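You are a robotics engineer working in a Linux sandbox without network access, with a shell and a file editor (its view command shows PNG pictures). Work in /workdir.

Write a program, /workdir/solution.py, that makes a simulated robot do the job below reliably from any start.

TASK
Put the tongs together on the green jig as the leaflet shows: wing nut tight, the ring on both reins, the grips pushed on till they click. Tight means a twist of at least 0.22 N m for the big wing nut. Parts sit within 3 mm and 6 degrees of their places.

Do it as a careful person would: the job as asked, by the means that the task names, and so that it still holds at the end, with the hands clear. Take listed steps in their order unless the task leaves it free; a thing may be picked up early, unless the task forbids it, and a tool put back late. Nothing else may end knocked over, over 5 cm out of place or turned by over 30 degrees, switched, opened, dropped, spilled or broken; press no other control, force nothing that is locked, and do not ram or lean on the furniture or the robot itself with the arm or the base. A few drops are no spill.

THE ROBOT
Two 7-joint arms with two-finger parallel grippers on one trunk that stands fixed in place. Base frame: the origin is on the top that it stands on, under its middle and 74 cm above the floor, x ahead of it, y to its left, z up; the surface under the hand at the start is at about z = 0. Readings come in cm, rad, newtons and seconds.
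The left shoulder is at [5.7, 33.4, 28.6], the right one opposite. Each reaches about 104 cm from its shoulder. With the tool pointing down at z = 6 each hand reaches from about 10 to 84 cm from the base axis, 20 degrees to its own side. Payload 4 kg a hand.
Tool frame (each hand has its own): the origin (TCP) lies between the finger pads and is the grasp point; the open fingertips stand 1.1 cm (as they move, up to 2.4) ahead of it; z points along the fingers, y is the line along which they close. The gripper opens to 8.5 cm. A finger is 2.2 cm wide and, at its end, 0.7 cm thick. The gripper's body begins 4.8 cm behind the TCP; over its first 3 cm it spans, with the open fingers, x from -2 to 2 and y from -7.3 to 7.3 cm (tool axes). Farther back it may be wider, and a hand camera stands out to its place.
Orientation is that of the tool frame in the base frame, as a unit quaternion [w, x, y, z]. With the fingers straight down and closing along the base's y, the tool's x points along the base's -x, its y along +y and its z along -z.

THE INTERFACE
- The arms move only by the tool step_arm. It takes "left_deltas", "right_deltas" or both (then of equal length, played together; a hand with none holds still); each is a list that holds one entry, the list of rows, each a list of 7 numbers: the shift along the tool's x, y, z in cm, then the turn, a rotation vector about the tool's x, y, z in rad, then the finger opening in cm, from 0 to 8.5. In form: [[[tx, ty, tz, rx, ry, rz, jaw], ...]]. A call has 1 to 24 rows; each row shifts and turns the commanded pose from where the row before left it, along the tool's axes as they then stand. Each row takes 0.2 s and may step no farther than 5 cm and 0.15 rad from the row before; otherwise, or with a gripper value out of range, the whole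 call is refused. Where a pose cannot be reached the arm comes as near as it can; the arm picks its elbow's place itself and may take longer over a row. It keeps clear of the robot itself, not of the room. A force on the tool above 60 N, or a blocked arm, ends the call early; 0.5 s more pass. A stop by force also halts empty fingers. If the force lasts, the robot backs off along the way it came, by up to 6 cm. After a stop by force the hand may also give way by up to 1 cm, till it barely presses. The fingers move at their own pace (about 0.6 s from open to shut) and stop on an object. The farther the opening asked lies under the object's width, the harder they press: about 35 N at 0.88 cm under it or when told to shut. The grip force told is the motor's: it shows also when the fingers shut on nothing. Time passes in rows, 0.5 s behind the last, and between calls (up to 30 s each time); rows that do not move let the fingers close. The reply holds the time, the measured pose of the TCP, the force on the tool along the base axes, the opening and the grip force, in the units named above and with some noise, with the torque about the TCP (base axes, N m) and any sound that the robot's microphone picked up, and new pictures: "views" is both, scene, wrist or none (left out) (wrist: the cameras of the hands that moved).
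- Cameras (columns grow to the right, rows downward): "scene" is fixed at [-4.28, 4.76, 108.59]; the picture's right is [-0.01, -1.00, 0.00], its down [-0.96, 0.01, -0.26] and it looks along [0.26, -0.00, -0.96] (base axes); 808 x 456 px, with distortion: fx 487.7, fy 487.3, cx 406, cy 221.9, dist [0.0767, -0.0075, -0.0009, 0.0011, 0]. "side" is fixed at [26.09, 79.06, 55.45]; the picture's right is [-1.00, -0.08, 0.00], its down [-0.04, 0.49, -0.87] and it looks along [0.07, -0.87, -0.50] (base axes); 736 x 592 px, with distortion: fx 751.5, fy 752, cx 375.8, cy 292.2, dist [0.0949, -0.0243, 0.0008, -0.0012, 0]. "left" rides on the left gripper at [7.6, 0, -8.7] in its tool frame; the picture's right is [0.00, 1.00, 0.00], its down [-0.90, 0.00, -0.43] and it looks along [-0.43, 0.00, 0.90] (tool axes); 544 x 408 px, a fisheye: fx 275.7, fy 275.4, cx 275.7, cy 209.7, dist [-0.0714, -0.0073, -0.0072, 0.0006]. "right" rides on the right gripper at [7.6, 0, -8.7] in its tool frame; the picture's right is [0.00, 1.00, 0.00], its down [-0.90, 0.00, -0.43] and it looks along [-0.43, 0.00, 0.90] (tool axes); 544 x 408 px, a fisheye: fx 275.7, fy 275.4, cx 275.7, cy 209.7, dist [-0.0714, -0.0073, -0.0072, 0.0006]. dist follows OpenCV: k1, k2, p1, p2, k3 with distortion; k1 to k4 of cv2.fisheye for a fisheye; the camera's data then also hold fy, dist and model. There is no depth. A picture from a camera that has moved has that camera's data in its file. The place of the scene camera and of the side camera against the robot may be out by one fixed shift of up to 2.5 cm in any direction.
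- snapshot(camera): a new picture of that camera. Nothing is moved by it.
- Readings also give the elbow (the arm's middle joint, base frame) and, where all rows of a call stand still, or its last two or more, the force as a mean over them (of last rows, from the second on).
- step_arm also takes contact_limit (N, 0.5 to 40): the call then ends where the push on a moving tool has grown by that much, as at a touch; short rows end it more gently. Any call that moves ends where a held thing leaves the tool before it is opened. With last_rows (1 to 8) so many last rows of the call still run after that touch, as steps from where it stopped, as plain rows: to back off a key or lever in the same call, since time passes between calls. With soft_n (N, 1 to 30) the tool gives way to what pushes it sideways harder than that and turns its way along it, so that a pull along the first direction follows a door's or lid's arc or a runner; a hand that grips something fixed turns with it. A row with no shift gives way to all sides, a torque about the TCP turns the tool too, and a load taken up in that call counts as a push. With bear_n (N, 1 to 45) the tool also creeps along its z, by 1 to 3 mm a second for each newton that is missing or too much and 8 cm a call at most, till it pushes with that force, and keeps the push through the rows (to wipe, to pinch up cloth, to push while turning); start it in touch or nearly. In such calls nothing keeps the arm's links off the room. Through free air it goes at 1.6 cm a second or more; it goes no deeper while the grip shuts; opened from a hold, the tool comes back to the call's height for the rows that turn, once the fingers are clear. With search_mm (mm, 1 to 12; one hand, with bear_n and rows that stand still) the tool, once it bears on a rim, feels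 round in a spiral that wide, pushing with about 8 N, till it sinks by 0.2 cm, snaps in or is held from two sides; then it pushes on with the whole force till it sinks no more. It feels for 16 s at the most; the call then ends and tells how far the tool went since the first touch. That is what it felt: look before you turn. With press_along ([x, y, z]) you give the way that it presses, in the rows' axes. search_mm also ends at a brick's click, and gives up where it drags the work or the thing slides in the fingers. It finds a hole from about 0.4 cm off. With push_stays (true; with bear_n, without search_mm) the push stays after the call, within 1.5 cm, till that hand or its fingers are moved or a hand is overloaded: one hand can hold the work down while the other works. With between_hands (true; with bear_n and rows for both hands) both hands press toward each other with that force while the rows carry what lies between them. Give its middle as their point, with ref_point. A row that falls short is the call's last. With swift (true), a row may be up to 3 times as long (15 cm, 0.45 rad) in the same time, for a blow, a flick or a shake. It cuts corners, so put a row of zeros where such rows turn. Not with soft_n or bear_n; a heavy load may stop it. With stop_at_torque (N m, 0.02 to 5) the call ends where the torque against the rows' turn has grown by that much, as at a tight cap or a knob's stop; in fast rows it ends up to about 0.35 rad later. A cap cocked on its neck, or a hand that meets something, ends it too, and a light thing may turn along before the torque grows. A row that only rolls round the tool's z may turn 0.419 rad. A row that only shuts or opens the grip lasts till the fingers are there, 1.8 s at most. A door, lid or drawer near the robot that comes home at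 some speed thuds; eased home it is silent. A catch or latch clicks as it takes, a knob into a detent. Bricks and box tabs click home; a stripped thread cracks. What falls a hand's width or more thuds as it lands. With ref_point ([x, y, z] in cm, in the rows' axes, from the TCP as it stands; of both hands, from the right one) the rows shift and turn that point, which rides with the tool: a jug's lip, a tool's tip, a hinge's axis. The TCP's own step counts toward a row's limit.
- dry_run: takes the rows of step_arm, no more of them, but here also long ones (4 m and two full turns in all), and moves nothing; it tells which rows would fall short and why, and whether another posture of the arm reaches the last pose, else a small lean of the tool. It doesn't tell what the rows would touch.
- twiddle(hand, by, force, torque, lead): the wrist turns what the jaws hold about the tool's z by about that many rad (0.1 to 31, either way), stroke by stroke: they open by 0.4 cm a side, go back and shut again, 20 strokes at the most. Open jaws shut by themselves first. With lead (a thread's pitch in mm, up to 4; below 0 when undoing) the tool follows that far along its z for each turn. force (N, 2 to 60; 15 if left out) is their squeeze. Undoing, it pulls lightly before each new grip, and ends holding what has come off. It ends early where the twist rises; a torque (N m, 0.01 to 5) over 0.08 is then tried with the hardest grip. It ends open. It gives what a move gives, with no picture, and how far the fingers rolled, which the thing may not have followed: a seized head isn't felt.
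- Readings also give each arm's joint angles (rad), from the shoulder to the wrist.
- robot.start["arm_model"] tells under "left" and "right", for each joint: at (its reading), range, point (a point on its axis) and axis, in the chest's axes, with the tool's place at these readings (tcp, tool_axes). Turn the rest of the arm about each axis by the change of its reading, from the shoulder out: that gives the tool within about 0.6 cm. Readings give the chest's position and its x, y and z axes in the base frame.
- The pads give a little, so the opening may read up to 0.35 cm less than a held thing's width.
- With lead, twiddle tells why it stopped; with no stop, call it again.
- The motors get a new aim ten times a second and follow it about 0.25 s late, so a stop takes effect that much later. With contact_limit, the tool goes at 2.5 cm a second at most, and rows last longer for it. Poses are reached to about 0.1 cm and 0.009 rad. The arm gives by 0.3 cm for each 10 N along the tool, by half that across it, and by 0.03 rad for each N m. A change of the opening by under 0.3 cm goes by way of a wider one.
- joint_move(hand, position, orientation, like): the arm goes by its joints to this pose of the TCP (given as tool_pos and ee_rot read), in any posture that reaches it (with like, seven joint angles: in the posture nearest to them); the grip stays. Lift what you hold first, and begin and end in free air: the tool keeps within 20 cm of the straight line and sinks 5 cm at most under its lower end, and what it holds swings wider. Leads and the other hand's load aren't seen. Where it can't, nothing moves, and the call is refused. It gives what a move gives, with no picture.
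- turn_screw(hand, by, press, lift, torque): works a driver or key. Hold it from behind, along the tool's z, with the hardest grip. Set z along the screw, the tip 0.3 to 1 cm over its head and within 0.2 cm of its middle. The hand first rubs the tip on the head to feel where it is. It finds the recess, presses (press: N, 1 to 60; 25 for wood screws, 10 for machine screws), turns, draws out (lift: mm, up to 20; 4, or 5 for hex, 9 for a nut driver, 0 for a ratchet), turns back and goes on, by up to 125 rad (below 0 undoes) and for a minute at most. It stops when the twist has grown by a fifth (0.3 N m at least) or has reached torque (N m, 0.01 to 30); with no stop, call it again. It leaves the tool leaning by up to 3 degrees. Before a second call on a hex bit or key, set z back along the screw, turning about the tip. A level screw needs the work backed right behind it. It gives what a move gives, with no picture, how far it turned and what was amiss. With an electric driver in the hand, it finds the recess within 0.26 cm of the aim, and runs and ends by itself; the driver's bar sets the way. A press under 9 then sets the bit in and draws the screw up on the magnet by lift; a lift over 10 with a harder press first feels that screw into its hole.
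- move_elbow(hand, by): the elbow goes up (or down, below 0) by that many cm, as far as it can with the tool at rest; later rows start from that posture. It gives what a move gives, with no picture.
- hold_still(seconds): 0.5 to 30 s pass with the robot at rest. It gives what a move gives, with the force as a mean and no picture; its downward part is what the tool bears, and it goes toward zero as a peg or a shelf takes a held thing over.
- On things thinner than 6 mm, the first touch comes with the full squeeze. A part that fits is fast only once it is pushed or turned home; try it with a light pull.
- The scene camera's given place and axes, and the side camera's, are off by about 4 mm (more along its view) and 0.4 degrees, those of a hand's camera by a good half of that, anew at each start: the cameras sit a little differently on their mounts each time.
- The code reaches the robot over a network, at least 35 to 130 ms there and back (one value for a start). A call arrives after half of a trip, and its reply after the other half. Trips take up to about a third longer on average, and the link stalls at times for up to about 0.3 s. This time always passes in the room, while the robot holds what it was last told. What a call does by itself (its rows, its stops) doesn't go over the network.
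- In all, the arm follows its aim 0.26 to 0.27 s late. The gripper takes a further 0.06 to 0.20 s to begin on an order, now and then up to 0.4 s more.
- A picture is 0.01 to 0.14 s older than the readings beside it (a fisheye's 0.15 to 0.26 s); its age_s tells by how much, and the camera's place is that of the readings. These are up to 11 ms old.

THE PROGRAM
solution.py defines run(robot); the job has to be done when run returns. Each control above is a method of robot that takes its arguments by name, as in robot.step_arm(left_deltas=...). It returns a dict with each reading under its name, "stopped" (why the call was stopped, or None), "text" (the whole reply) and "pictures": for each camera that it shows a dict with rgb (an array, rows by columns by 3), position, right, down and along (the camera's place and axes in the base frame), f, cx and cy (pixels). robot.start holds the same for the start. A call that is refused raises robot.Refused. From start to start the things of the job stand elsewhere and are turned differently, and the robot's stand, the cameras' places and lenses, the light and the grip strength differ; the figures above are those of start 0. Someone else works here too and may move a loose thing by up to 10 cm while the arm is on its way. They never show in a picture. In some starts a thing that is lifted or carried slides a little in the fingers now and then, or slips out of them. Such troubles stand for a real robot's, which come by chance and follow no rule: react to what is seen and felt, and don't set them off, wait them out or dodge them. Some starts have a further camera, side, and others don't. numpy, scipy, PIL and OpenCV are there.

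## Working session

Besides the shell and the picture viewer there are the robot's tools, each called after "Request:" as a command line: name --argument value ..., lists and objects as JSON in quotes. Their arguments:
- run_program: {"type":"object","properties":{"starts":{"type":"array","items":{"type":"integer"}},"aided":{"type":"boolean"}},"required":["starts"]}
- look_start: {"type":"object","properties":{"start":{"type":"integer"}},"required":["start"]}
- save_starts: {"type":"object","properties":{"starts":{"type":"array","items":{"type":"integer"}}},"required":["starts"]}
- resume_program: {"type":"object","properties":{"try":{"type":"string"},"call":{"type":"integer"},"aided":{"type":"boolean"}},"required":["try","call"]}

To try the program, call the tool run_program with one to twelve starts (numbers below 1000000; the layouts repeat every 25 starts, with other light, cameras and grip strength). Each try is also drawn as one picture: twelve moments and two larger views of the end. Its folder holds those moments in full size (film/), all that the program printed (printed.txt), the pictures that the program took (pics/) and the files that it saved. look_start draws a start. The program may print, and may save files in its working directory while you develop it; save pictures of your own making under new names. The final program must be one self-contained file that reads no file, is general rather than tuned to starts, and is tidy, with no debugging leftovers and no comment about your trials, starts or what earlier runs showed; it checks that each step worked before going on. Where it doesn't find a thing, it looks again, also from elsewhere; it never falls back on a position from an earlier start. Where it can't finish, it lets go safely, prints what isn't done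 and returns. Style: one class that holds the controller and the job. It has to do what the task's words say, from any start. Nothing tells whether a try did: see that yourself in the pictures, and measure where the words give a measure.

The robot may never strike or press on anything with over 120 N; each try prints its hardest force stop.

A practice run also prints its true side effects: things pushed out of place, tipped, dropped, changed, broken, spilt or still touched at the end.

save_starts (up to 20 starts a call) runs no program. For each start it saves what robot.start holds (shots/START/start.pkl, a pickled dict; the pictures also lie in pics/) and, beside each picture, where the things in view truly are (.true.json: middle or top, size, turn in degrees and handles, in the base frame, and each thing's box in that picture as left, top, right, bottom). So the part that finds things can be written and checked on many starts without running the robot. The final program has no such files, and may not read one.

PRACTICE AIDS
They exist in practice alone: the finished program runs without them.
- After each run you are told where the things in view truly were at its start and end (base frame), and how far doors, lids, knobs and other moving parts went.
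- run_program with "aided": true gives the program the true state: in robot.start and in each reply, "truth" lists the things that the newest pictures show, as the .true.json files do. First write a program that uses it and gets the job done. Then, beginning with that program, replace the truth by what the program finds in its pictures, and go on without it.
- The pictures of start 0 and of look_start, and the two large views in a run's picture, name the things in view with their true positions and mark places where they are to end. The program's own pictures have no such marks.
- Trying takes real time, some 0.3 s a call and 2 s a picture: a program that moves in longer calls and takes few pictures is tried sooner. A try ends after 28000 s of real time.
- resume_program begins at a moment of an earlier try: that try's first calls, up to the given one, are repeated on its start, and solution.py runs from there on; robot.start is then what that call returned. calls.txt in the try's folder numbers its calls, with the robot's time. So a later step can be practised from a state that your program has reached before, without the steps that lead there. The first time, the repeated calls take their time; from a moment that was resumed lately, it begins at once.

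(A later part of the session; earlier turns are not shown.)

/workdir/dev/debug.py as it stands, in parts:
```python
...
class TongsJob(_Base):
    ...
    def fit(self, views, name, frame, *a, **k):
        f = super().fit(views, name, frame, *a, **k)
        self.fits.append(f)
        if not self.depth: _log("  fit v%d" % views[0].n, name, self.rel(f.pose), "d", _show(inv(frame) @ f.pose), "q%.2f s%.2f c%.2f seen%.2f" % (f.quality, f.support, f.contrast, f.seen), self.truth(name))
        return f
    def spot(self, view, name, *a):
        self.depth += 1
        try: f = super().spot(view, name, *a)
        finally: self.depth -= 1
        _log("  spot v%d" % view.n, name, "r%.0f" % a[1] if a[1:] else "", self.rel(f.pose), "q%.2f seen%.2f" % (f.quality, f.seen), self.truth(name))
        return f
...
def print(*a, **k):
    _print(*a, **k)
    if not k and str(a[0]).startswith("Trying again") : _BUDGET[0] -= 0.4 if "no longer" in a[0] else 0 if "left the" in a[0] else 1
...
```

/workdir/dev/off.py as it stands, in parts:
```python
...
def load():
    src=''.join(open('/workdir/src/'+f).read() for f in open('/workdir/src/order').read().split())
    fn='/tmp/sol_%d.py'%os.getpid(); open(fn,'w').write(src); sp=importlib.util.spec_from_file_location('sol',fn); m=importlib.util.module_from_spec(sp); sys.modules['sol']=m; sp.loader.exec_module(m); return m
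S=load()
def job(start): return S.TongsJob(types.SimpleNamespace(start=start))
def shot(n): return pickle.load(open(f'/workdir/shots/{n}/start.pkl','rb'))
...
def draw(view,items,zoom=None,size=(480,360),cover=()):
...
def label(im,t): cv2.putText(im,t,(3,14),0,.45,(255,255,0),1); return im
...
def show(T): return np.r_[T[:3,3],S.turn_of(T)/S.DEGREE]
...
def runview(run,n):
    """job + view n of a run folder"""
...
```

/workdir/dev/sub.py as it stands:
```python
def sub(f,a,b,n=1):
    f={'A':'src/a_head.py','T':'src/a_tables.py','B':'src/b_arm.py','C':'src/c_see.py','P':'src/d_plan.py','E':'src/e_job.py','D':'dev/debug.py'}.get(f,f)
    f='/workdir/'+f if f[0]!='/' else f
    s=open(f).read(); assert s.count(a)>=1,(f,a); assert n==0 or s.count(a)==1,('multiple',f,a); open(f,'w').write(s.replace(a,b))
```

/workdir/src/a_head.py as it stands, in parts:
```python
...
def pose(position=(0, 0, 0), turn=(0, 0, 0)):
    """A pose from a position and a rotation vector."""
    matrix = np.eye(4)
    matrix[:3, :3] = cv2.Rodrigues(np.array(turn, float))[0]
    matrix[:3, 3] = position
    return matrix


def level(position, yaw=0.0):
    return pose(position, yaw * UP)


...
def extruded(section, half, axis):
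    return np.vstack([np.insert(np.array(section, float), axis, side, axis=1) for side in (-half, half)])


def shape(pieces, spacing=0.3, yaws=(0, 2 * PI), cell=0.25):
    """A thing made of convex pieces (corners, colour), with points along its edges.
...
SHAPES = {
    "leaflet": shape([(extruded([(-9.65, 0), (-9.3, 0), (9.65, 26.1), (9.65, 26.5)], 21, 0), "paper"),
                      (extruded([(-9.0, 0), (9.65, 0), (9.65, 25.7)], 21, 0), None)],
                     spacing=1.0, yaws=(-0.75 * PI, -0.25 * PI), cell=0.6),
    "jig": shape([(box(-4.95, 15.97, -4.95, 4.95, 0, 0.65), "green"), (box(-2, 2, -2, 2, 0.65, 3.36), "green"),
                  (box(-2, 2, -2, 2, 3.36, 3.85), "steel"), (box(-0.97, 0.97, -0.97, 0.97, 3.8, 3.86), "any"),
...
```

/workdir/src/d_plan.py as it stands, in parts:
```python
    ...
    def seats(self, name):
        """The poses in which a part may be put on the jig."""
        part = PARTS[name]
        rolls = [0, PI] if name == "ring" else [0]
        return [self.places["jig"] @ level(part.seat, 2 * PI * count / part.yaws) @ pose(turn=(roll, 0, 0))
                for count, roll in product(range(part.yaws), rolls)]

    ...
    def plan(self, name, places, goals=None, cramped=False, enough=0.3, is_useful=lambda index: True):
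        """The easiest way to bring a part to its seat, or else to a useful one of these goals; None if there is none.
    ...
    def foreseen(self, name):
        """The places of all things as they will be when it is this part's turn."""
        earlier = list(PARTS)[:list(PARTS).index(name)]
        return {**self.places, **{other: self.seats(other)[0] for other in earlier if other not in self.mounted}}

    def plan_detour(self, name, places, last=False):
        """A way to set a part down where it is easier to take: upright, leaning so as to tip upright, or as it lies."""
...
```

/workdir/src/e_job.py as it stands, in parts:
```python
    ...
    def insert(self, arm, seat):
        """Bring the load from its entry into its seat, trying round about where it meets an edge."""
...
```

View /workdir/pics/m.png

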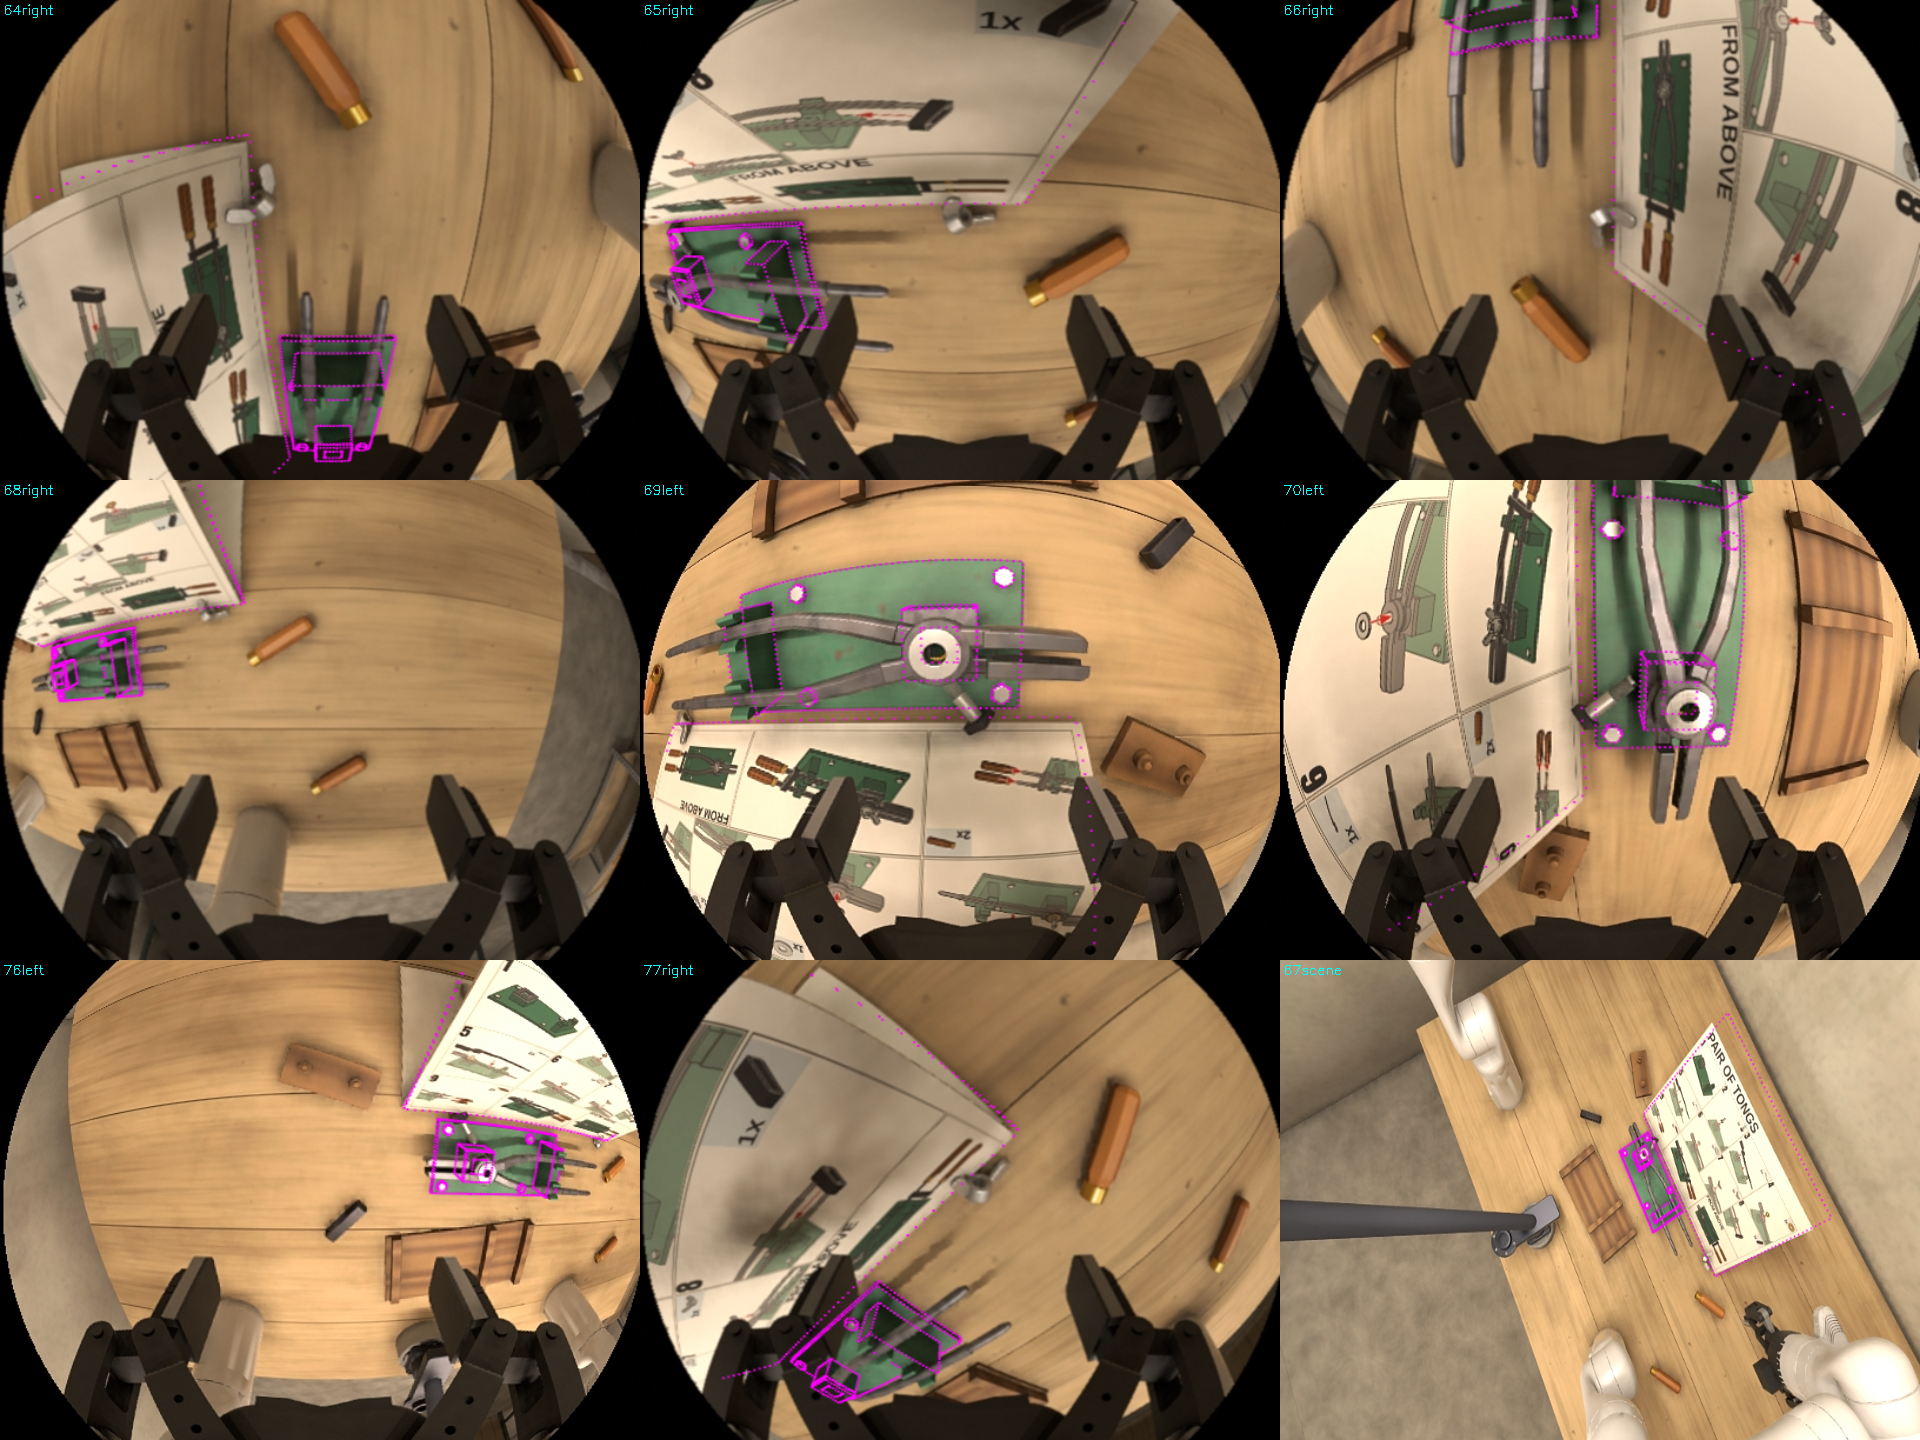

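```bash
cd /workdir; cat > /tmp/v.py <<'E'
import sys; sys.path.insert(0,"/workdir/dev")
from off import *
for n in list(range(15))+[25,26,32]:
    th=json.load(open(f'/workdir/shots/{n}/pics/000_scene.true.json'))['things']
    print(n,[(t['size'],t['centre'],t['yaw'],t.get('tilt')) for t in th if 'leaf' in t['name']])
j,v=runview('038',67)
print(show(j.places['leaflet']), show(j.places['jig']), show(j.mountings['scene']))
im=draw(v,[('leaflet',j.places['leaflet']),('jig',j.places['jig'])])
cv2.imwrite('pics/m.png',cv2.resize(im,None,fx=2,fy=2,interpolation=cv2.INTER_CUBIC))
E
python3 /tmp/v.py; grep -i leaflet runs/037_start7/log.txt | head -8 | cut -c1-200
```

```text
0 [([42.0, 19.3, 26.5], [61.1, -8.6, 13.3], -88.0, 0)]
1 [([42.0, 19.3, 26.5], [67.2, -13.1, 13.3], -93.0, 0)]
2 [([42.0, 19.3, 26.5], [62.0, -1.1, 13.3], -98.0, 0)]
3 [([42.0, 19.3, 26.5], [56.5, -1.7, 13.3], -90.0, 0)]
4 [([42.0, 19.3, 26.5], [62.3, -8.5, 13.3], -105.0, 0)]
5 [([42.0, 19.3, 26.5], [64.0, 16.2, 13.3], -99.0, 0)]
6 [([42.0, 19.3, 26.5], [61.9, -7.8, 13.3], -92.0, 0)]
7 [([42.0, 19.3, 26.5], [50.2, -12.2, 13.3], -90.0, 0)]
8 [([42.0, 19.3, 26.5], [63.0, 1.4, 13.3], -98.0, 0)]
9 [([42.0, 19.3, 26.5], [60.9, -1.3, 13.3], -88.0, 0)]
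10 [([42.0, 19.3, 26.5], [68.2, 6.5, 13.3], -97.0, 0)]
11 [([42.0, 19.3, 26.5], [62.0, -6.8, 13.3], -83.0, 0)]
12 [([42.0, 19.3, 26.5], [59.2, 6.4, 13.3], -104.0, 0)]
13 [([42.0, 19.3, 26.5], [62.9, -11.1, 13.3], -79.0, 0)]
14 [([42.0, 19.3, 26.5], [63.2, -8.3, 13.3], -87.0, 0)]
25 [([42.0, 19.3, 26.5], [61.1, -8.6, 13.3], -88.0, 0)]
26 [([42.0, 19.3, 26.5], [67.2, -13.1, 13.3], -93.0, 0)]
32 [([42.0, 19.3, 26.5], [50.2, -12.2, 13.3], -90.0, 0)]
[ 50.14 -12.54   0.     0.     0.   -89.8 ] [ 34.52  -0.99   0.    -0.    -0.   -90.28] [ 0.97 -0.82 -0.64  0.02 -0.05  0.2 ]
  spot v1 leaflet  [49.09 -12.42 0.00|0.0 0.0 -89.9] q0.48 seen1.00 T[ 50.2 -12.2  13.3] y-90 t0
  spot v2 leaflet  [50.37 -14.00 0.00|0.0 0.0 -89.9] q0.50 seen0.45 T[ 50.2 -12.2  13.3] y-90 t0
  spot v3 leaflet  [50.39 -2.82 0.00|0.0 0.0 -89.3] q0.31 seen0.35 T[ 50.2 -12.2  13.3] y-90 t0
  spot v4 leaflet  [50.31 -13.20 0.00|0.0 0.0 -89.9] q0.57 seen0.56 T[ 50.2 -12.2  13.3] y-90 t0
  spot v15 leaflet  [11.49 15.94 0.00|0.0 0.0 0.2] q0.46 seen1.00 T[11.13 15.74 13.3 ] y0 t0
  spot v16 leaflet  [13.07 15.72 0.00|0.0 0.0 0.4] q0.50 seen0.45 T[11.13 15.74 13.3 ] y0 t0
  spot v17 leaflet  [3.30 15.53 0.00|0.0 0.0 0.0] q0.34 seen0.33 T[11.13 15.74 13.3 ] y0 t0
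  spot v18 leaflet  [11.76 15.72 0.00|0.0 0.0 0.4] q0.50 seen0.46 T[11.13 15.74 13.3 ] y0 t0
```

View /workdir/pics/m.png

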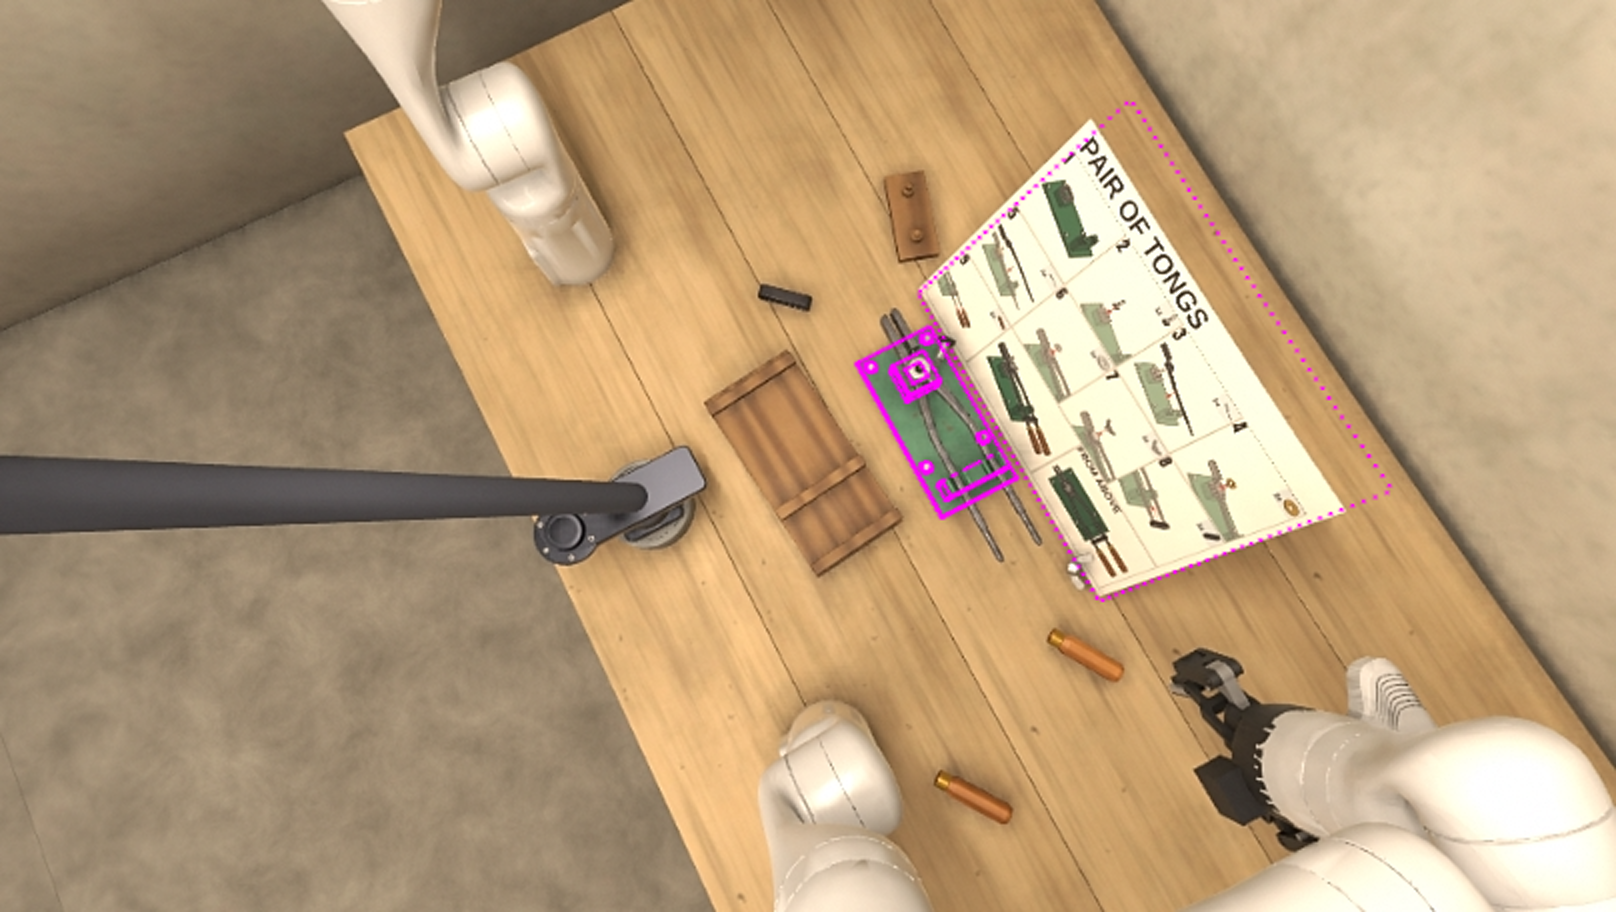

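```bash
cd /workdir; cat > /tmp/v.py <<'E'
import sys; sys.path.insert(0,"/workdir/dev")
from off import *
def model(top,h=26.5,bot=-9.65):
    return S.shape([(S.extruded([(bot,0),(bot+.35,0),(top+.2,h-.2),(top,h)],21,0),"paper")],spacing=1.0,yaws=(-.75*np.pi,-.25*np.pi),cell=.6)
for run,ns in (('038',(67,68,76,72)),('037_start12',(15,16,17))):
    vs=[runview(run,n) for n in ns]; j=vs[0][0]
    T=S.level((50.2,-12.2,0),-np.pi/2) if run=='038' else S.level((59.2,6.4,0),-104*np.pi/180)
    for top in (1,2,2.5,3,3.5,4,5,6,9.65):
        S.SHAPES['leaflet']=model(top)
        f=j.fit([v for _,v in vs],'leaflet',T,slack=1.0); print(run,top,show(f.pose),'%.2f %.2f %.2f'%(f.quality,f.support,f.contrast))
S.SHAPES['leaflet']=model(3.2)
ims=[]
for n in (67,68,76,77,64,65):
    j,v=runview('038',n); ims.append(label(cv2.resize(draw(v,[('leaflet',S.level((50.2,-12.2,0),-np.pi/2))]),(640,480)),str(n)+v.name))
cv2.imwrite('pics/m.png',np.vstack([np.hstack(ims[i:i+3]) for i in (0,3)]))
E
python3 /tmp/v.py
```

```text
038 1 [ 50.27 -11.92   0.     0.     0.   -89.73] 0.45 0.42 0.53
038 2 [ 50.34 -11.97   0.     0.     0.   -89.72] 0.49 0.46 0.55
038 2.5 [ 50.43 -12.06   0.    -0.    -0.   -90.06] 0.47 0.43 0.58
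038 3 [ 50.29 -12.04   0.     0.     0.   -89.69] 0.53 0.50 0.60
038 3.5 [ 50.34 -12.1    0.     0.     0.   -89.8 ] 0.52 0.48 0.61
038 4 [ 50.35 -12.15   0.     0.     0.   -89.95] 0.58 0.55 0.64
038 5 [ 50.43 -12.23   0.    -0.    -0.   -90.13] 0.71 0.69 0.76
038 6 [ 49.48 -12.28   0.    -0.    -0.   -90.12] 0.52 0.57 0.40
038 9.65 [ 50.28 -12.46   0.    -0.    -0.   -90.  ] 0.42 0.38 0.49
037_start12 1 [  59.62    7.33    0.     -0.     -0.   -104.39] 0.79 0.79 0.78
037_start12 2 [  59.64    7.36    0.     -0.     -0.   -104.43] 0.79 0.79 0.79
037_start12 2.5 [  59.65    7.35    0.     -0.     -0.   -104.47] 0.79 0.79 0.79
037_start12 3 [  59.66    7.39    0.     -0.     -0.   -104.47] 0.79 0.79 0.79
037_start12 3.5 [  59.64    7.47    0.     -0.     -0.   -104.29] 0.82 0.83 0.80
037_start12 4 [  59.65    7.5     0.     -0.     -0.   -104.28] 0.82 0.83 0.81
037_start12 5 [  59.67    7.49    0.     -0.     -0.   -104.38] 0.82 0.83 0.81
037_start12 6 [  59.7     7.46    0.     -0.     -0.   -104.56] 0.83 0.83 0.81
037_start12 9.65 [  59.75    7.53    0.     -0.     -0.   -104.71] 0.85 0.87 0.83
```

View /workdir/pics/m.png

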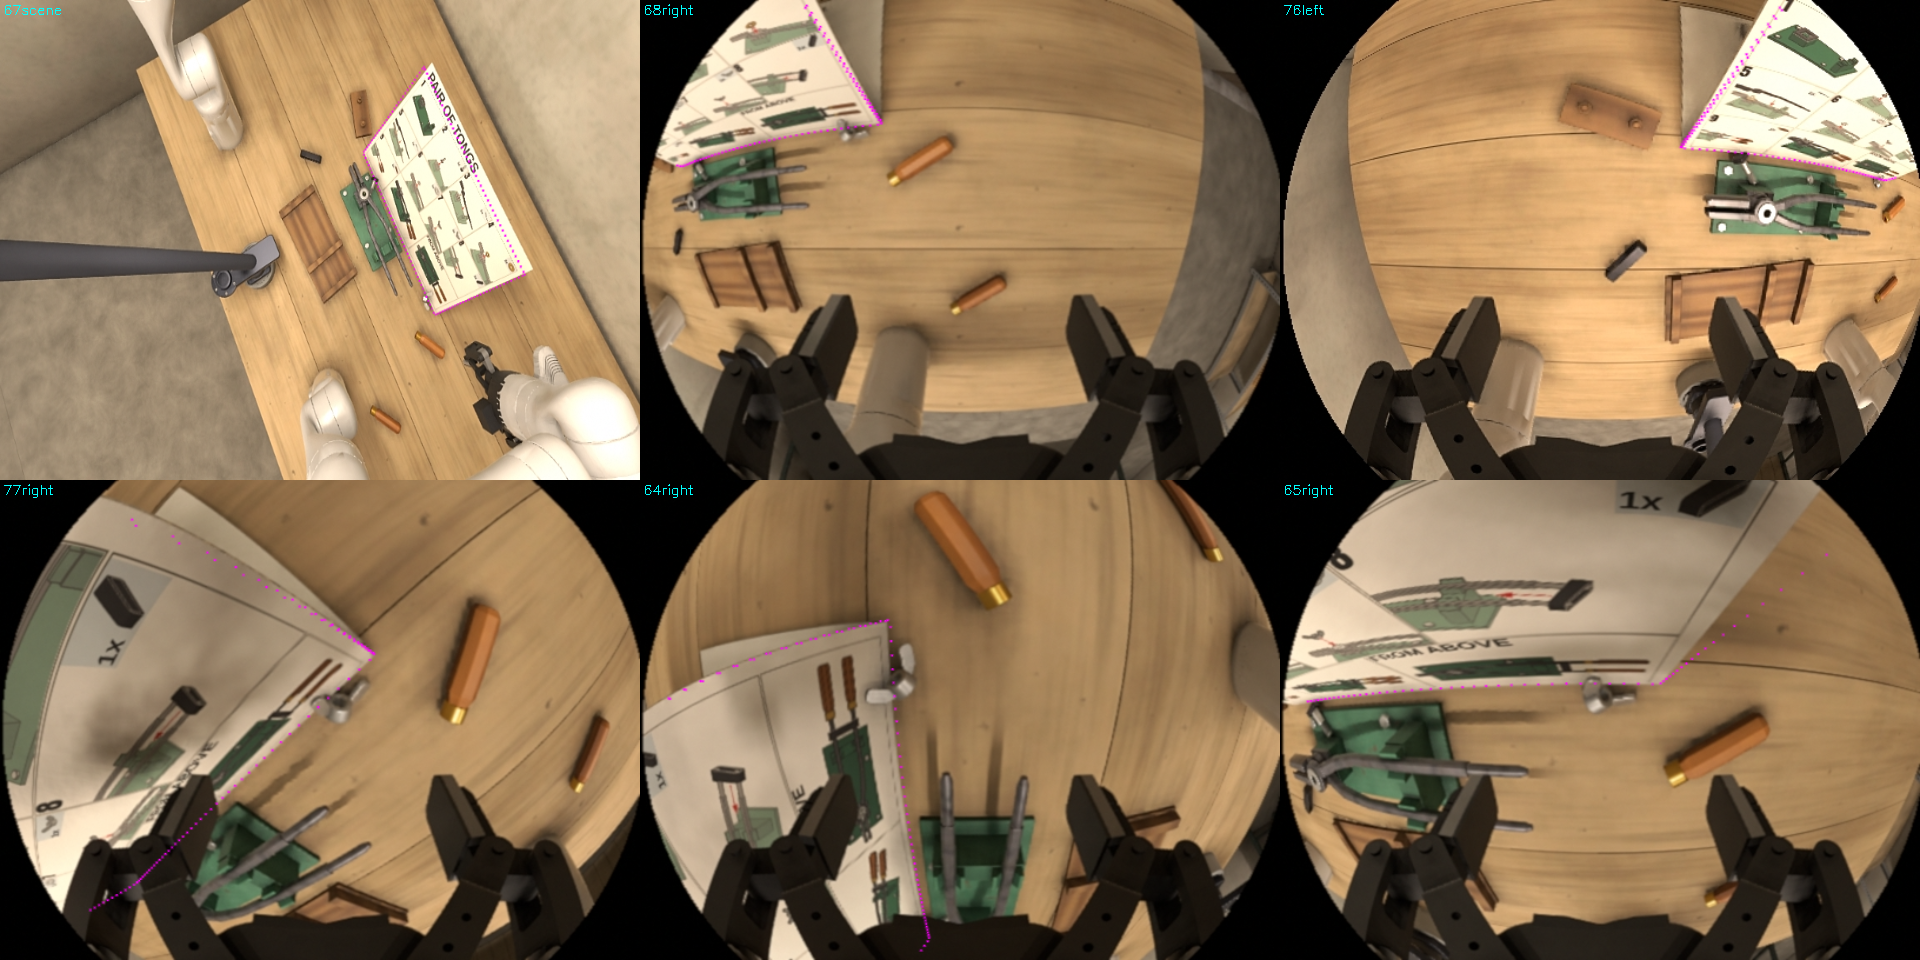

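```bash
cd /workdir; cat > /tmp/v.py <<'E'
import sys; sys.path.insert(0,"/workdir/dev")
from off import *
def model(top,h=26.5,bot=-9.65,w=21):
    return S.shape([(S.extruded([(bot,0),(bot+.05,0),(top+.05,h-.05),(top,h)],w,0),"paper")],spacing=1.0,yaws=(-.75*np.pi,-.25*np.pi),cell=.6)
vs=[runview('038',n) for n in (67,68,76,64,65,77,70,69)]; j=vs[0][0]
T=S.level((50.2,-12.2,0),-np.pi/2)
for top in (4.4,4.7,5,5.3,5.6,5.9):
  for h in (26.2,26.5):
    S.SHAPES['leaflet']=model(top,h)
    f=j.fit([v for _,v in vs],'leaflet',T,slack=.5); print(top,h,show(f.pose),'%.2f %.2f %.2f'%(f.quality,f.support,f.contrast))
import glob
for n in (0,3,5,13):
    st=shot(n); 
    for c in st['pictures']:
        if c=='side': cv2.imwrite(f'/tmp/side{n}.png',st['pictures'][c]['rgb'][:,:,::-1])
print(glob.glob('/tmp/side*.png'))
ims=[cv2.resize(cv2.imread(f),(736,592)) for f in sorted(glob.glob('/tmp/side*.png'))]
cv2.imwrite('pics/m.png',np.hstack(ims))
E
python3 /tmp/v.py
```

```text
4.4 26.2 [ 50.3  -12.18   0.     0.     0.   -89.96] 0.59 0.55 0.67
4.4 26.5 [ 50.33 -12.18   0.     0.     0.   -89.98] 0.57 0.54 0.66
4.7 26.2 [ 50.28 -12.19   0.     0.     0.   -89.93] 0.62 0.59 0.68
4.7 26.5 [ 50.34 -12.16   0.     0.     0.   -89.83] 0.58 0.55 0.66
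5 26.2 [ 50.22 -12.2    0.     0.     0.   -89.86] 0.61 0.59 0.68
5 26.5 [ 50.34 -12.19   0.     0.     0.   -89.84] 0.62 0.58 0.69
5.3 26.2 [ 50.28 -12.22   0.    -0.    -0.   -90.24] 0.62 0.58 0.71
5.3 26.5 [ 50.18 -12.22   0.     0.     0.   -89.98] 0.65 0.64 0.68
5.6 26.2 [ 50.09 -12.21   0.    -0.    -0.   -90.05] 0.57 0.56 0.59
5.6 26.5 [ 50.07 -12.21   0.     0.     0.   -89.92] 0.57 0.57 0.57
5.9 26.2 [ 50.09 -12.15   0.     0.     0.   -89.81] 0.53 0.51 0.58
5.9 26.5 [ 50.12 -12.16   0.     0.     0.   -89.89] 0.55 0.53 0.61
['/tmp/side3.png', '/tmp/side0.png', '/tmp/side13.png', '/tmp/side5.png']
```

View /workdir/pics/m.png

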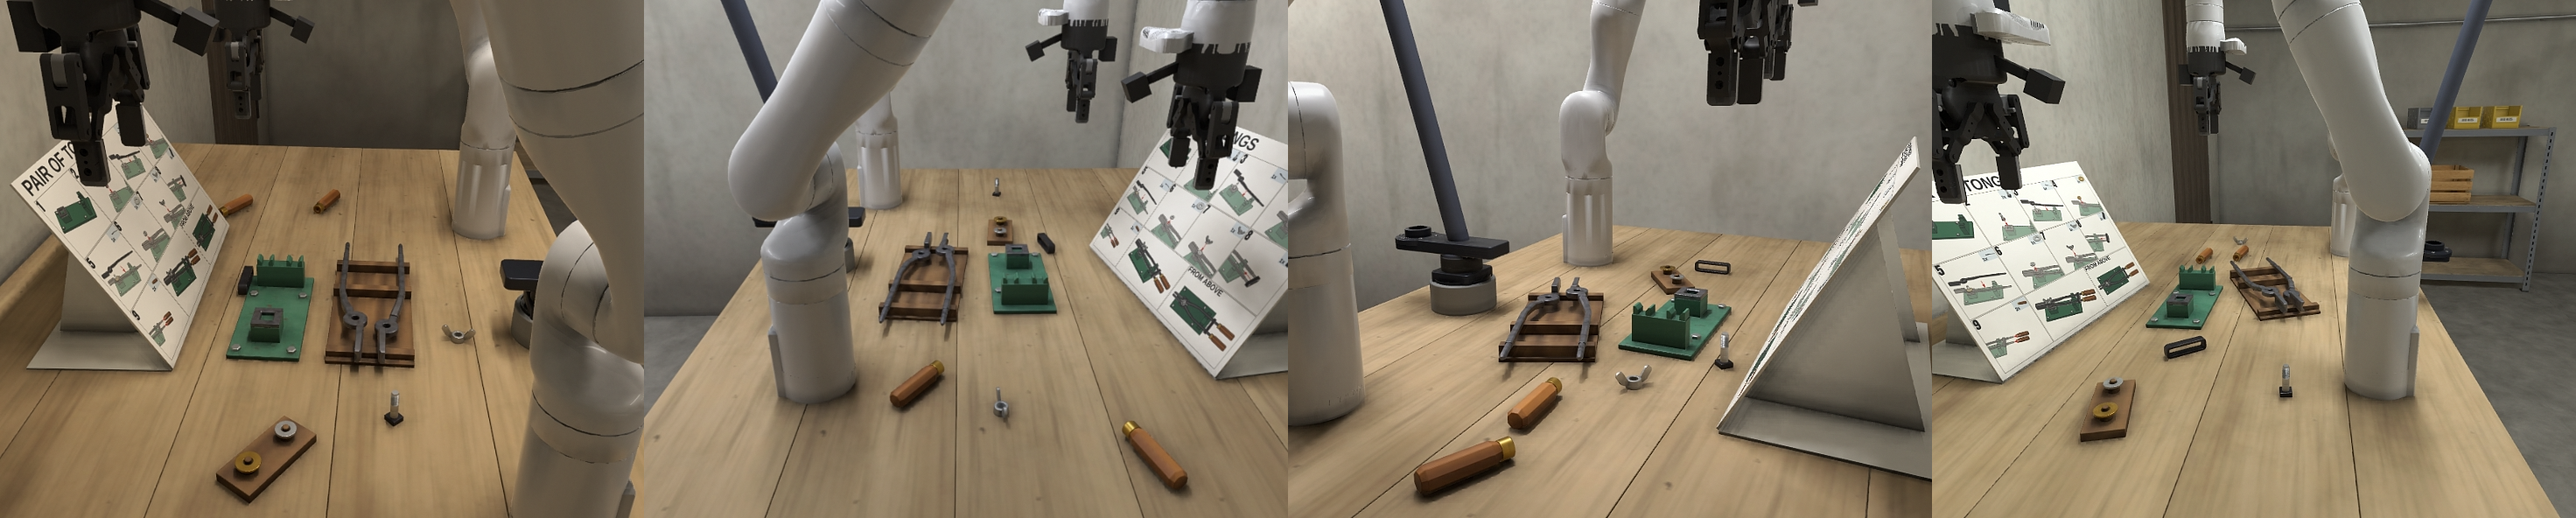

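```bash
cd /workdir; export PYTHONPATH=dev:$PYTHONPATH; python3 - <<'E'
from sub import sub
sub('A','''[(-9.65, 0), (-9.3, 0), (9.65, 26.1), (9.65, 26.5)], 21, 0), "paper"),
                      (extruded([(-9.0, 0), (9.65, 0), (9.65, 25.7)], 21, 0), None)]''','''[(-9.65, 0), (-9.4, 0), (5.5, 26.35), (5.25, 26.5)], 21, 0), "paper"),
                      (extruded([(-9.0, 0), (9.65, 0), (5.3, 25.4)], 21, 0), None)]''')
E
ls dev; cat dev/scene.py
```

```text
base.py
base2.py
build.sh
cam.py
debug.py
drops.py
ds.pkl
ds.py
feat.py
holds.py
jig1.par
kin.py
kin2.py
layouts.pkl
layouts.py
m2.py
m3.py
m4.py
m5.py
m6.py
m_jig.py
meas.py
mont.py
off.py
scene.py
sub.py
import sys; sys.path.insert(0,'/workdir/dev')
from off import *
from multiprocessing import Pool
cv2.setNumThreads(1)
ORDER=["leaflet","jig", "lower half", "upper half", "first grip", "second grip", "peg board","brass washer", "steel washer", "ring", "bolt", "wing nut"]
def one(n):
    s=shot(n); j=job(s); j.mountings['scene']=np.eye(4); v=j.develop('scene',s['pictures']['scene']); T=shot_truth(n); out={}
    for name in ORDER:
        h=S.PARTS[name].holder if name in S.PARTS else None
        f=j.spot(v,name,*((j.places[h][:3,3],6) if h in j.places else ()))
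        if f.quality>S.LIKELY: j.note(name,f.pose)
        o=[T[name]] if name in T and 'grip' not in name else [T[g] for g in T if 'grip' in g and 'grip' in name]
        out[name]=(f.quality,min((f.pose[:2,3]-x[:2,3] for x in o),key=np.linalg.norm,default=np.zeros(2)),f.seen)
    m=np.median([x[1] for x in out.values()],0)
    return n,{k:(q,np.linalg.norm(e-m),s) for k,(q,e,s) in out.items()}
if __name__=='__main__':
    with Pool(2) as p: R=p.map(one,list(range(15))+list(range(25,40)))
    for n,o in R:
        t=' '.join(f'{k}:q{q:.2f},e{e:.1f},s{s:.1f}' for k,(q,e,s) in o.items() if e>1.5 or q<.62)
        if t: print(n,t)
    for k in ORDER: print(k,np.percentile([o[k][0] for n,o in R if o[k][1]<1.5],[0,10,50]),end='; ')
```

```bash
cd /workdir; export PYTHONPATH=dev:$PYTHONPATH; cat dev/layouts.py; cat > dev/nominal.py <<'E'
import sys; sys.path.insert(0,'/workdir/dev')
from off import *
from multiprocessing import Pool
cv2.setNumThreads(1)
L=pickle.load(open('/workdir/dev/layouts.pkl','rb'))
def one(n):
    j=job(shot(n)); j.places=dict(L[n]); out=[]; t=time.time()
    for a in j.arms.values(): a.aim=a.parking
    for name in ("wing nut", "ring", "first grip", "second grip"):
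        if j.plan(name,j.foreseen(name),enough=20) is None:
            p=j.plan_detour(name,j.places); out.append('ASIDE:'+name+('' if p else ' FAIL'))
            if p: j.places[name]=p.goal
    for name in S.PARTS:
        p=j.plan(name,j.places)
        if not p:
            q=j.plan_detour(name,j.places); out.append('DETOUR'+('' if q else ' FAIL'))
            if q: j.places[name]=q.goal; p=j.plan(name,j.places)
        out.append('%s:%s%.1f'%(name.split()[0][:3],p.arm.side[0],p.cost) if p else name+' FAIL'); j.places[name]=p.goal if p else j.seats(name)[0]; j.mounted.add(name)
    print(n,' '.join(out),'%.0fs'%(time.time()-t),flush=True)
if __name__=='__main__':
    with Pool(2) as p: p.map(one,range(15),1)
E
time python3 dev/scene.py; time python3 dev/nominal.py
```

```text
import sys; sys.path.insert(0,'/workdir/dev')
from off import *
L={}
for n in range(15):
    s=shot(n); j=job(s); j.mountings['scene']=np.eye(4); v=j.develop('scene',s['pictures']['scene']); T=shot_truth(n); E=[]
    for name in ("leaflet","jig","lower half","upper half","peg board","first grip"):
        f=j.spot(v,name); j.note(name,f.pose)
        if name in("peg board","lower half","upper half") and name in T: E.append(T[name][:3,3]-f.pose[:3,3])
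    T['jig']=S.pose(np.median(E,0)*[1,1,0])@j.places['jig']
    for name in S.PARTS:
        if name not in T: T[name]=S.pose(np.median(E,0)*[1,1,0])@j.places[name]; T['rest']=S.pose(np.median(E,0)*[1,1,0])@j.places['rest']
    L[n]=T; print(n,show(T['jig']))
pickle.dump(L,open('/workdir/dev/layouts.pkl','wb'))
0 jig:q0.80,e1.7,s0.9
1 jig:q0.77,e2.1,s0.9
3 jig:q0.82,e1.9,s0.9 lower half:q0.80,e1.9,s0.9 upper half:q0.83,e1.9,s0.9 wing nut:q0.47,e0.0,s0.8
4 jig:q0.81,e2.4,s0.9 second grip:q0.29,e65.2,s0.9
5 leaflet:q0.44,e4.1,s0.5 jig:q0.79,e1.7,s0.9 brass washer:q0.04,e5.0,s0.3 bolt:q0.41,e45.1,s0.9
6 leaflet:q0.38,e2.6,s0.3 bolt:q0.43,e37.2,s0.9
7 second grip:q0.31,e62.4,s0.8
8 jig:q0.81,e1.9,s0.9 lower half:q0.74,e1.9,s0.9 upper half:q0.77,e1.9,s0.9 wing nut:q0.36,e57.8,s0.7
9 jig:q0.78,e1.6,s0.9 lower half:q0.71,e1.6,s0.9 upper half:q0.75,e1.6,s0.9
12 jig:q0.77,e1.6,s0.9
13 leaflet:q0.61,e0.2,s0.3 bolt:q0.13,e68.2,s0.9
14 jig:q0.81,e2.1,s0.9
25 brass washer:q0.16,e3.7,s0.5
27 leaflet:q0.47,e10.8,s0.2 bolt:q0.47,e28.0,s0.9
28 jig:q0.83,e2.4,s0.9 lower half:q0.73,e2.4,s0.9 upper half:q0.76,e2.4,s0.9
30 peg board:q0.56,e0.3,s0.3 brass washer:q0.59,e68.7,s0.9 steel washer:q0.44,e36.6,s0.8 bolt:q0.41,e57.6,s0.8 wing nut:q0.62,e0.5,s0.8
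32 second grip:q0.28,e60.4,s0.9
33 wing nut:q0.50,e59.7,s0.5
34 jig:q0.80,e1.9,s0.9 lower half:q0.73,e1.9,s0.9 upper half:q0.76,e1.9,s0.9
35 jig:q0.79,e1.7,s0.9
36 jig:q0.77,e2.1,s0.9
37 jig:q0.79,e2.3,s0.9 wing nut:q0.50,e35.2,s0.7
leaflet [0.61 0.64 0.74]; jig [0.79 0.79 0.8 ]; lower half [0.71 0.73 0.76]; upper half [0.74 0.75 0.78]; first grip [0.71 0.8  0.85]; second grip [0.63 0.71 0.82]; peg board [0.56 0.67 0.72]; brass washer [0.9  0.92 0.94]; steel washer [0.84 0.91 0.94]; ring [0.66 0.69 0.79]; bolt [0.71 0.72 0.79]; wing nut [0.47 0.67 0.71]; 1 ASIDE:wing nut bol:r1.0 low:r1.4 bra:l1.4 upp:r2.3 ste:l1.3 win:r3.2 rin:r1.3 fir:r1.8 sec:r1.1 16s
0 ASIDE:wing nut bol:r1.1 low:r1.1 bra:l1.4 upp:r2.1 ste:l0.9 win:r1.1 rin:r3.4 fir:r1.2 sec:r1.5 28s
2 bol:l1.1 low:r1.1 bra:l1.4 upp:r2.1 ste:l1.4 win:r3.1 rin:r2.6 fir:r4.9 sec:r1.3 14s
3 ASIDE:wing nut bol:r1.1 low:r2.1 bra:r1.8 upp:r2.3 ste:r0.8 win:r1.5 rin:l2.3 fir:r3.2 sec:l1.6 14s
4 ASIDE:wing nut bol:l3.0 low:r1.4 bra:l1.1 upp:r2.1 ste:r0.9 win:r1.6 rin:r1.8 fir:r4.8 sec:r1.5 26s
5 bol:l4.5 low:r1.3 bra:l1.5 upp:r2.3 ste:l1.1 win:r1.9 rin:l1.4 fir:r1.2 sec:r1.1 16s
6 bol:l1.2 low:r1.2 bra:r1.2 upp:r2.1 ste:r0.8 win:r1.1 rin:l1.7 fir:r3.2 sec:r1.3 9s
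8 bol:r0.7 low:r1.2 bra:l1.7 upp:r2.2 ste:r0.9 win:r1.9 rin:r2.0 fir:r4.1 sec:r1.2 11s
9 bol:r0.7 low:r1.3 bra:l1.3 upp:r2.2 ste:l1.2 win:r1.2 rin:r1.4 fir:r4.6 sec:r1.2 15s
7 ASIDE:wing nut bol:r1.9 low:r6.1 bra:l1.2 upp:r2.2 ste:r1.2 win:r1.8 rin:r1.4 fir:r4.1 sec:r1.3 33s
10 bol:l1.2 low:r1.0 bra:l1.2 upp:r2.0 ste:l0.9 win:l1.8 rin:r1.8 fir:r1.2 sec:r1.1 5s
11 bol:r1.0 low:r1.2 bra:l1.2 upp:r2.2 ste:l0.8 win:l1.5 rin:l5.6 fir:r1.6 sec:r1.2 7s
12 ASIDE:wing nut bol:r1.3 low:r1.4 bra:l1.5 upp:r2.3 ste:l1.0 win:r1.7 rin:r1.5 fir:r1.6 sec:r1.2 22s
13 ASIDE:wing nut bol:l1.6 low:r1.1 bra:r1.2 upp:r2.1 ste:r0.8 win:r1.8 rin:r1.2 fir:r5.6 sec:r1.6 25s
14 ASIDE:ring bol:l1.3 low:r1.2 bra:r1.2 upp:r2.2 ste:r0.9 win:r1.6 rin:r1.1 fir:r4.5 sec:r1.3 18s
real	6m18.872s
user	11m13.814s
sys	0m3.751s

real	2m16.512s
user	4m15.232s
sys	0m0.492s
```

```bash
cd /workdir; cat > /tmp/v.py <<'E'
import sys; sys.path.insert(0,"/workdir/dev")
from off import *
from scipy.spatial.transform import Rotation
J={n:runview('038',n) for n in (64,65,66)}
j=J[64][0]; j.places['leaflet']=S.level((50.2,-12.2,0),-np.pi/2); name='wing nut'; th=S.SHAPES[name]; Ji=np.linalg.inv(j.places['jig'])
t=time.time(); s=j.spot(J[64][1],name,j.places[name][:3,3],13); print(show(Ji@s.pose),s.quality,time.time()-t)
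for n in (65,66): q=j.spot(J[n][1],name,s.pose[:3,3],2); print(n,show(Ji@q.pose),q.quality)
mid=S.pose((th.low+th.high)/2); ims=[]
for pair in ((64,65),(65,66),(64,66)):
  vs=[J[n][1] for n in pair]
  for g in 'OI':
    t=time.time(); F=[j.fit(vs,name,s.pose@mid@S.pose(turn=r)@np.linalg.inv(mid),(1,1,1,.3,.3,.3),slack=.8) for r in Rotation.create_group(g).as_rotvec()]
    F.sort(key=lambda f:-f.quality); print(pair,g,np.array([f.quality for f in F[:8]]),show(Ji@F[0].pose@mid),'tilt %.0f'%np.degrees(np.arccos(F[0].pose[2,2])),'%.0fs'%(time.time()-t))
  ims+=[draw(v,[(name,F[0].pose)],zoom=25) for v in vs]
cv2.imwrite('pics/m.png',np.vstack([np.hstack(ims[i::2]) for i in (0,1)]))
E
python3 /tmp/v.py
```

```text
[ 28.07   4.93   2.12  56.25 140.8   79.37] 0.5971218287424349 2.498466730117798
65 [  29.44    6.04   -0.01   -4.97    4.26 -147.82] 0.3985962067031663
66 [ 26.78   5.43   2.54  40.83  82.   105.8 ] 0.3501850859910811
(64, 65) O [0.59 0.59 0.41 0.4  0.39 0.39 0.37 0.37] [ 28.42   5.81   1.12  60.92  70.36 134.22] tilt 69 9s
(64, 65) I [0.63 0.62 0.43 0.42 0.42 0.42 0.41 0.41] [ 28.45   5.79   1.2  -48.71  48.87 -14.93] tilt 69 21s
(65, 66) O [0.54 0.54 0.44 0.44 0.32 0.32 0.3  0.29] [ 28.43   5.79   1.12 -49.99  51.64 -18.22] tilt 72 12s
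(65, 66) I [0.56 0.56 0.44 0.44 0.4  0.4  0.39 0.39] [ 28.44   5.76   1.13 -47.12  53.   -15.51] tilt 71 27s
(64, 66) O [0.58 0.57 0.49 0.49 0.49 0.48 0.32 0.32] [ 28.41   5.8    1.13 -50.37  49.67 -14.34] tilt 71 10s
(64, 66) I [0.57 0.56 0.49 0.49 0.49 0.48 0.35 0.35] [ 28.42   5.78   1.16  70.01  67.87 136.32] tilt 71 25s
```

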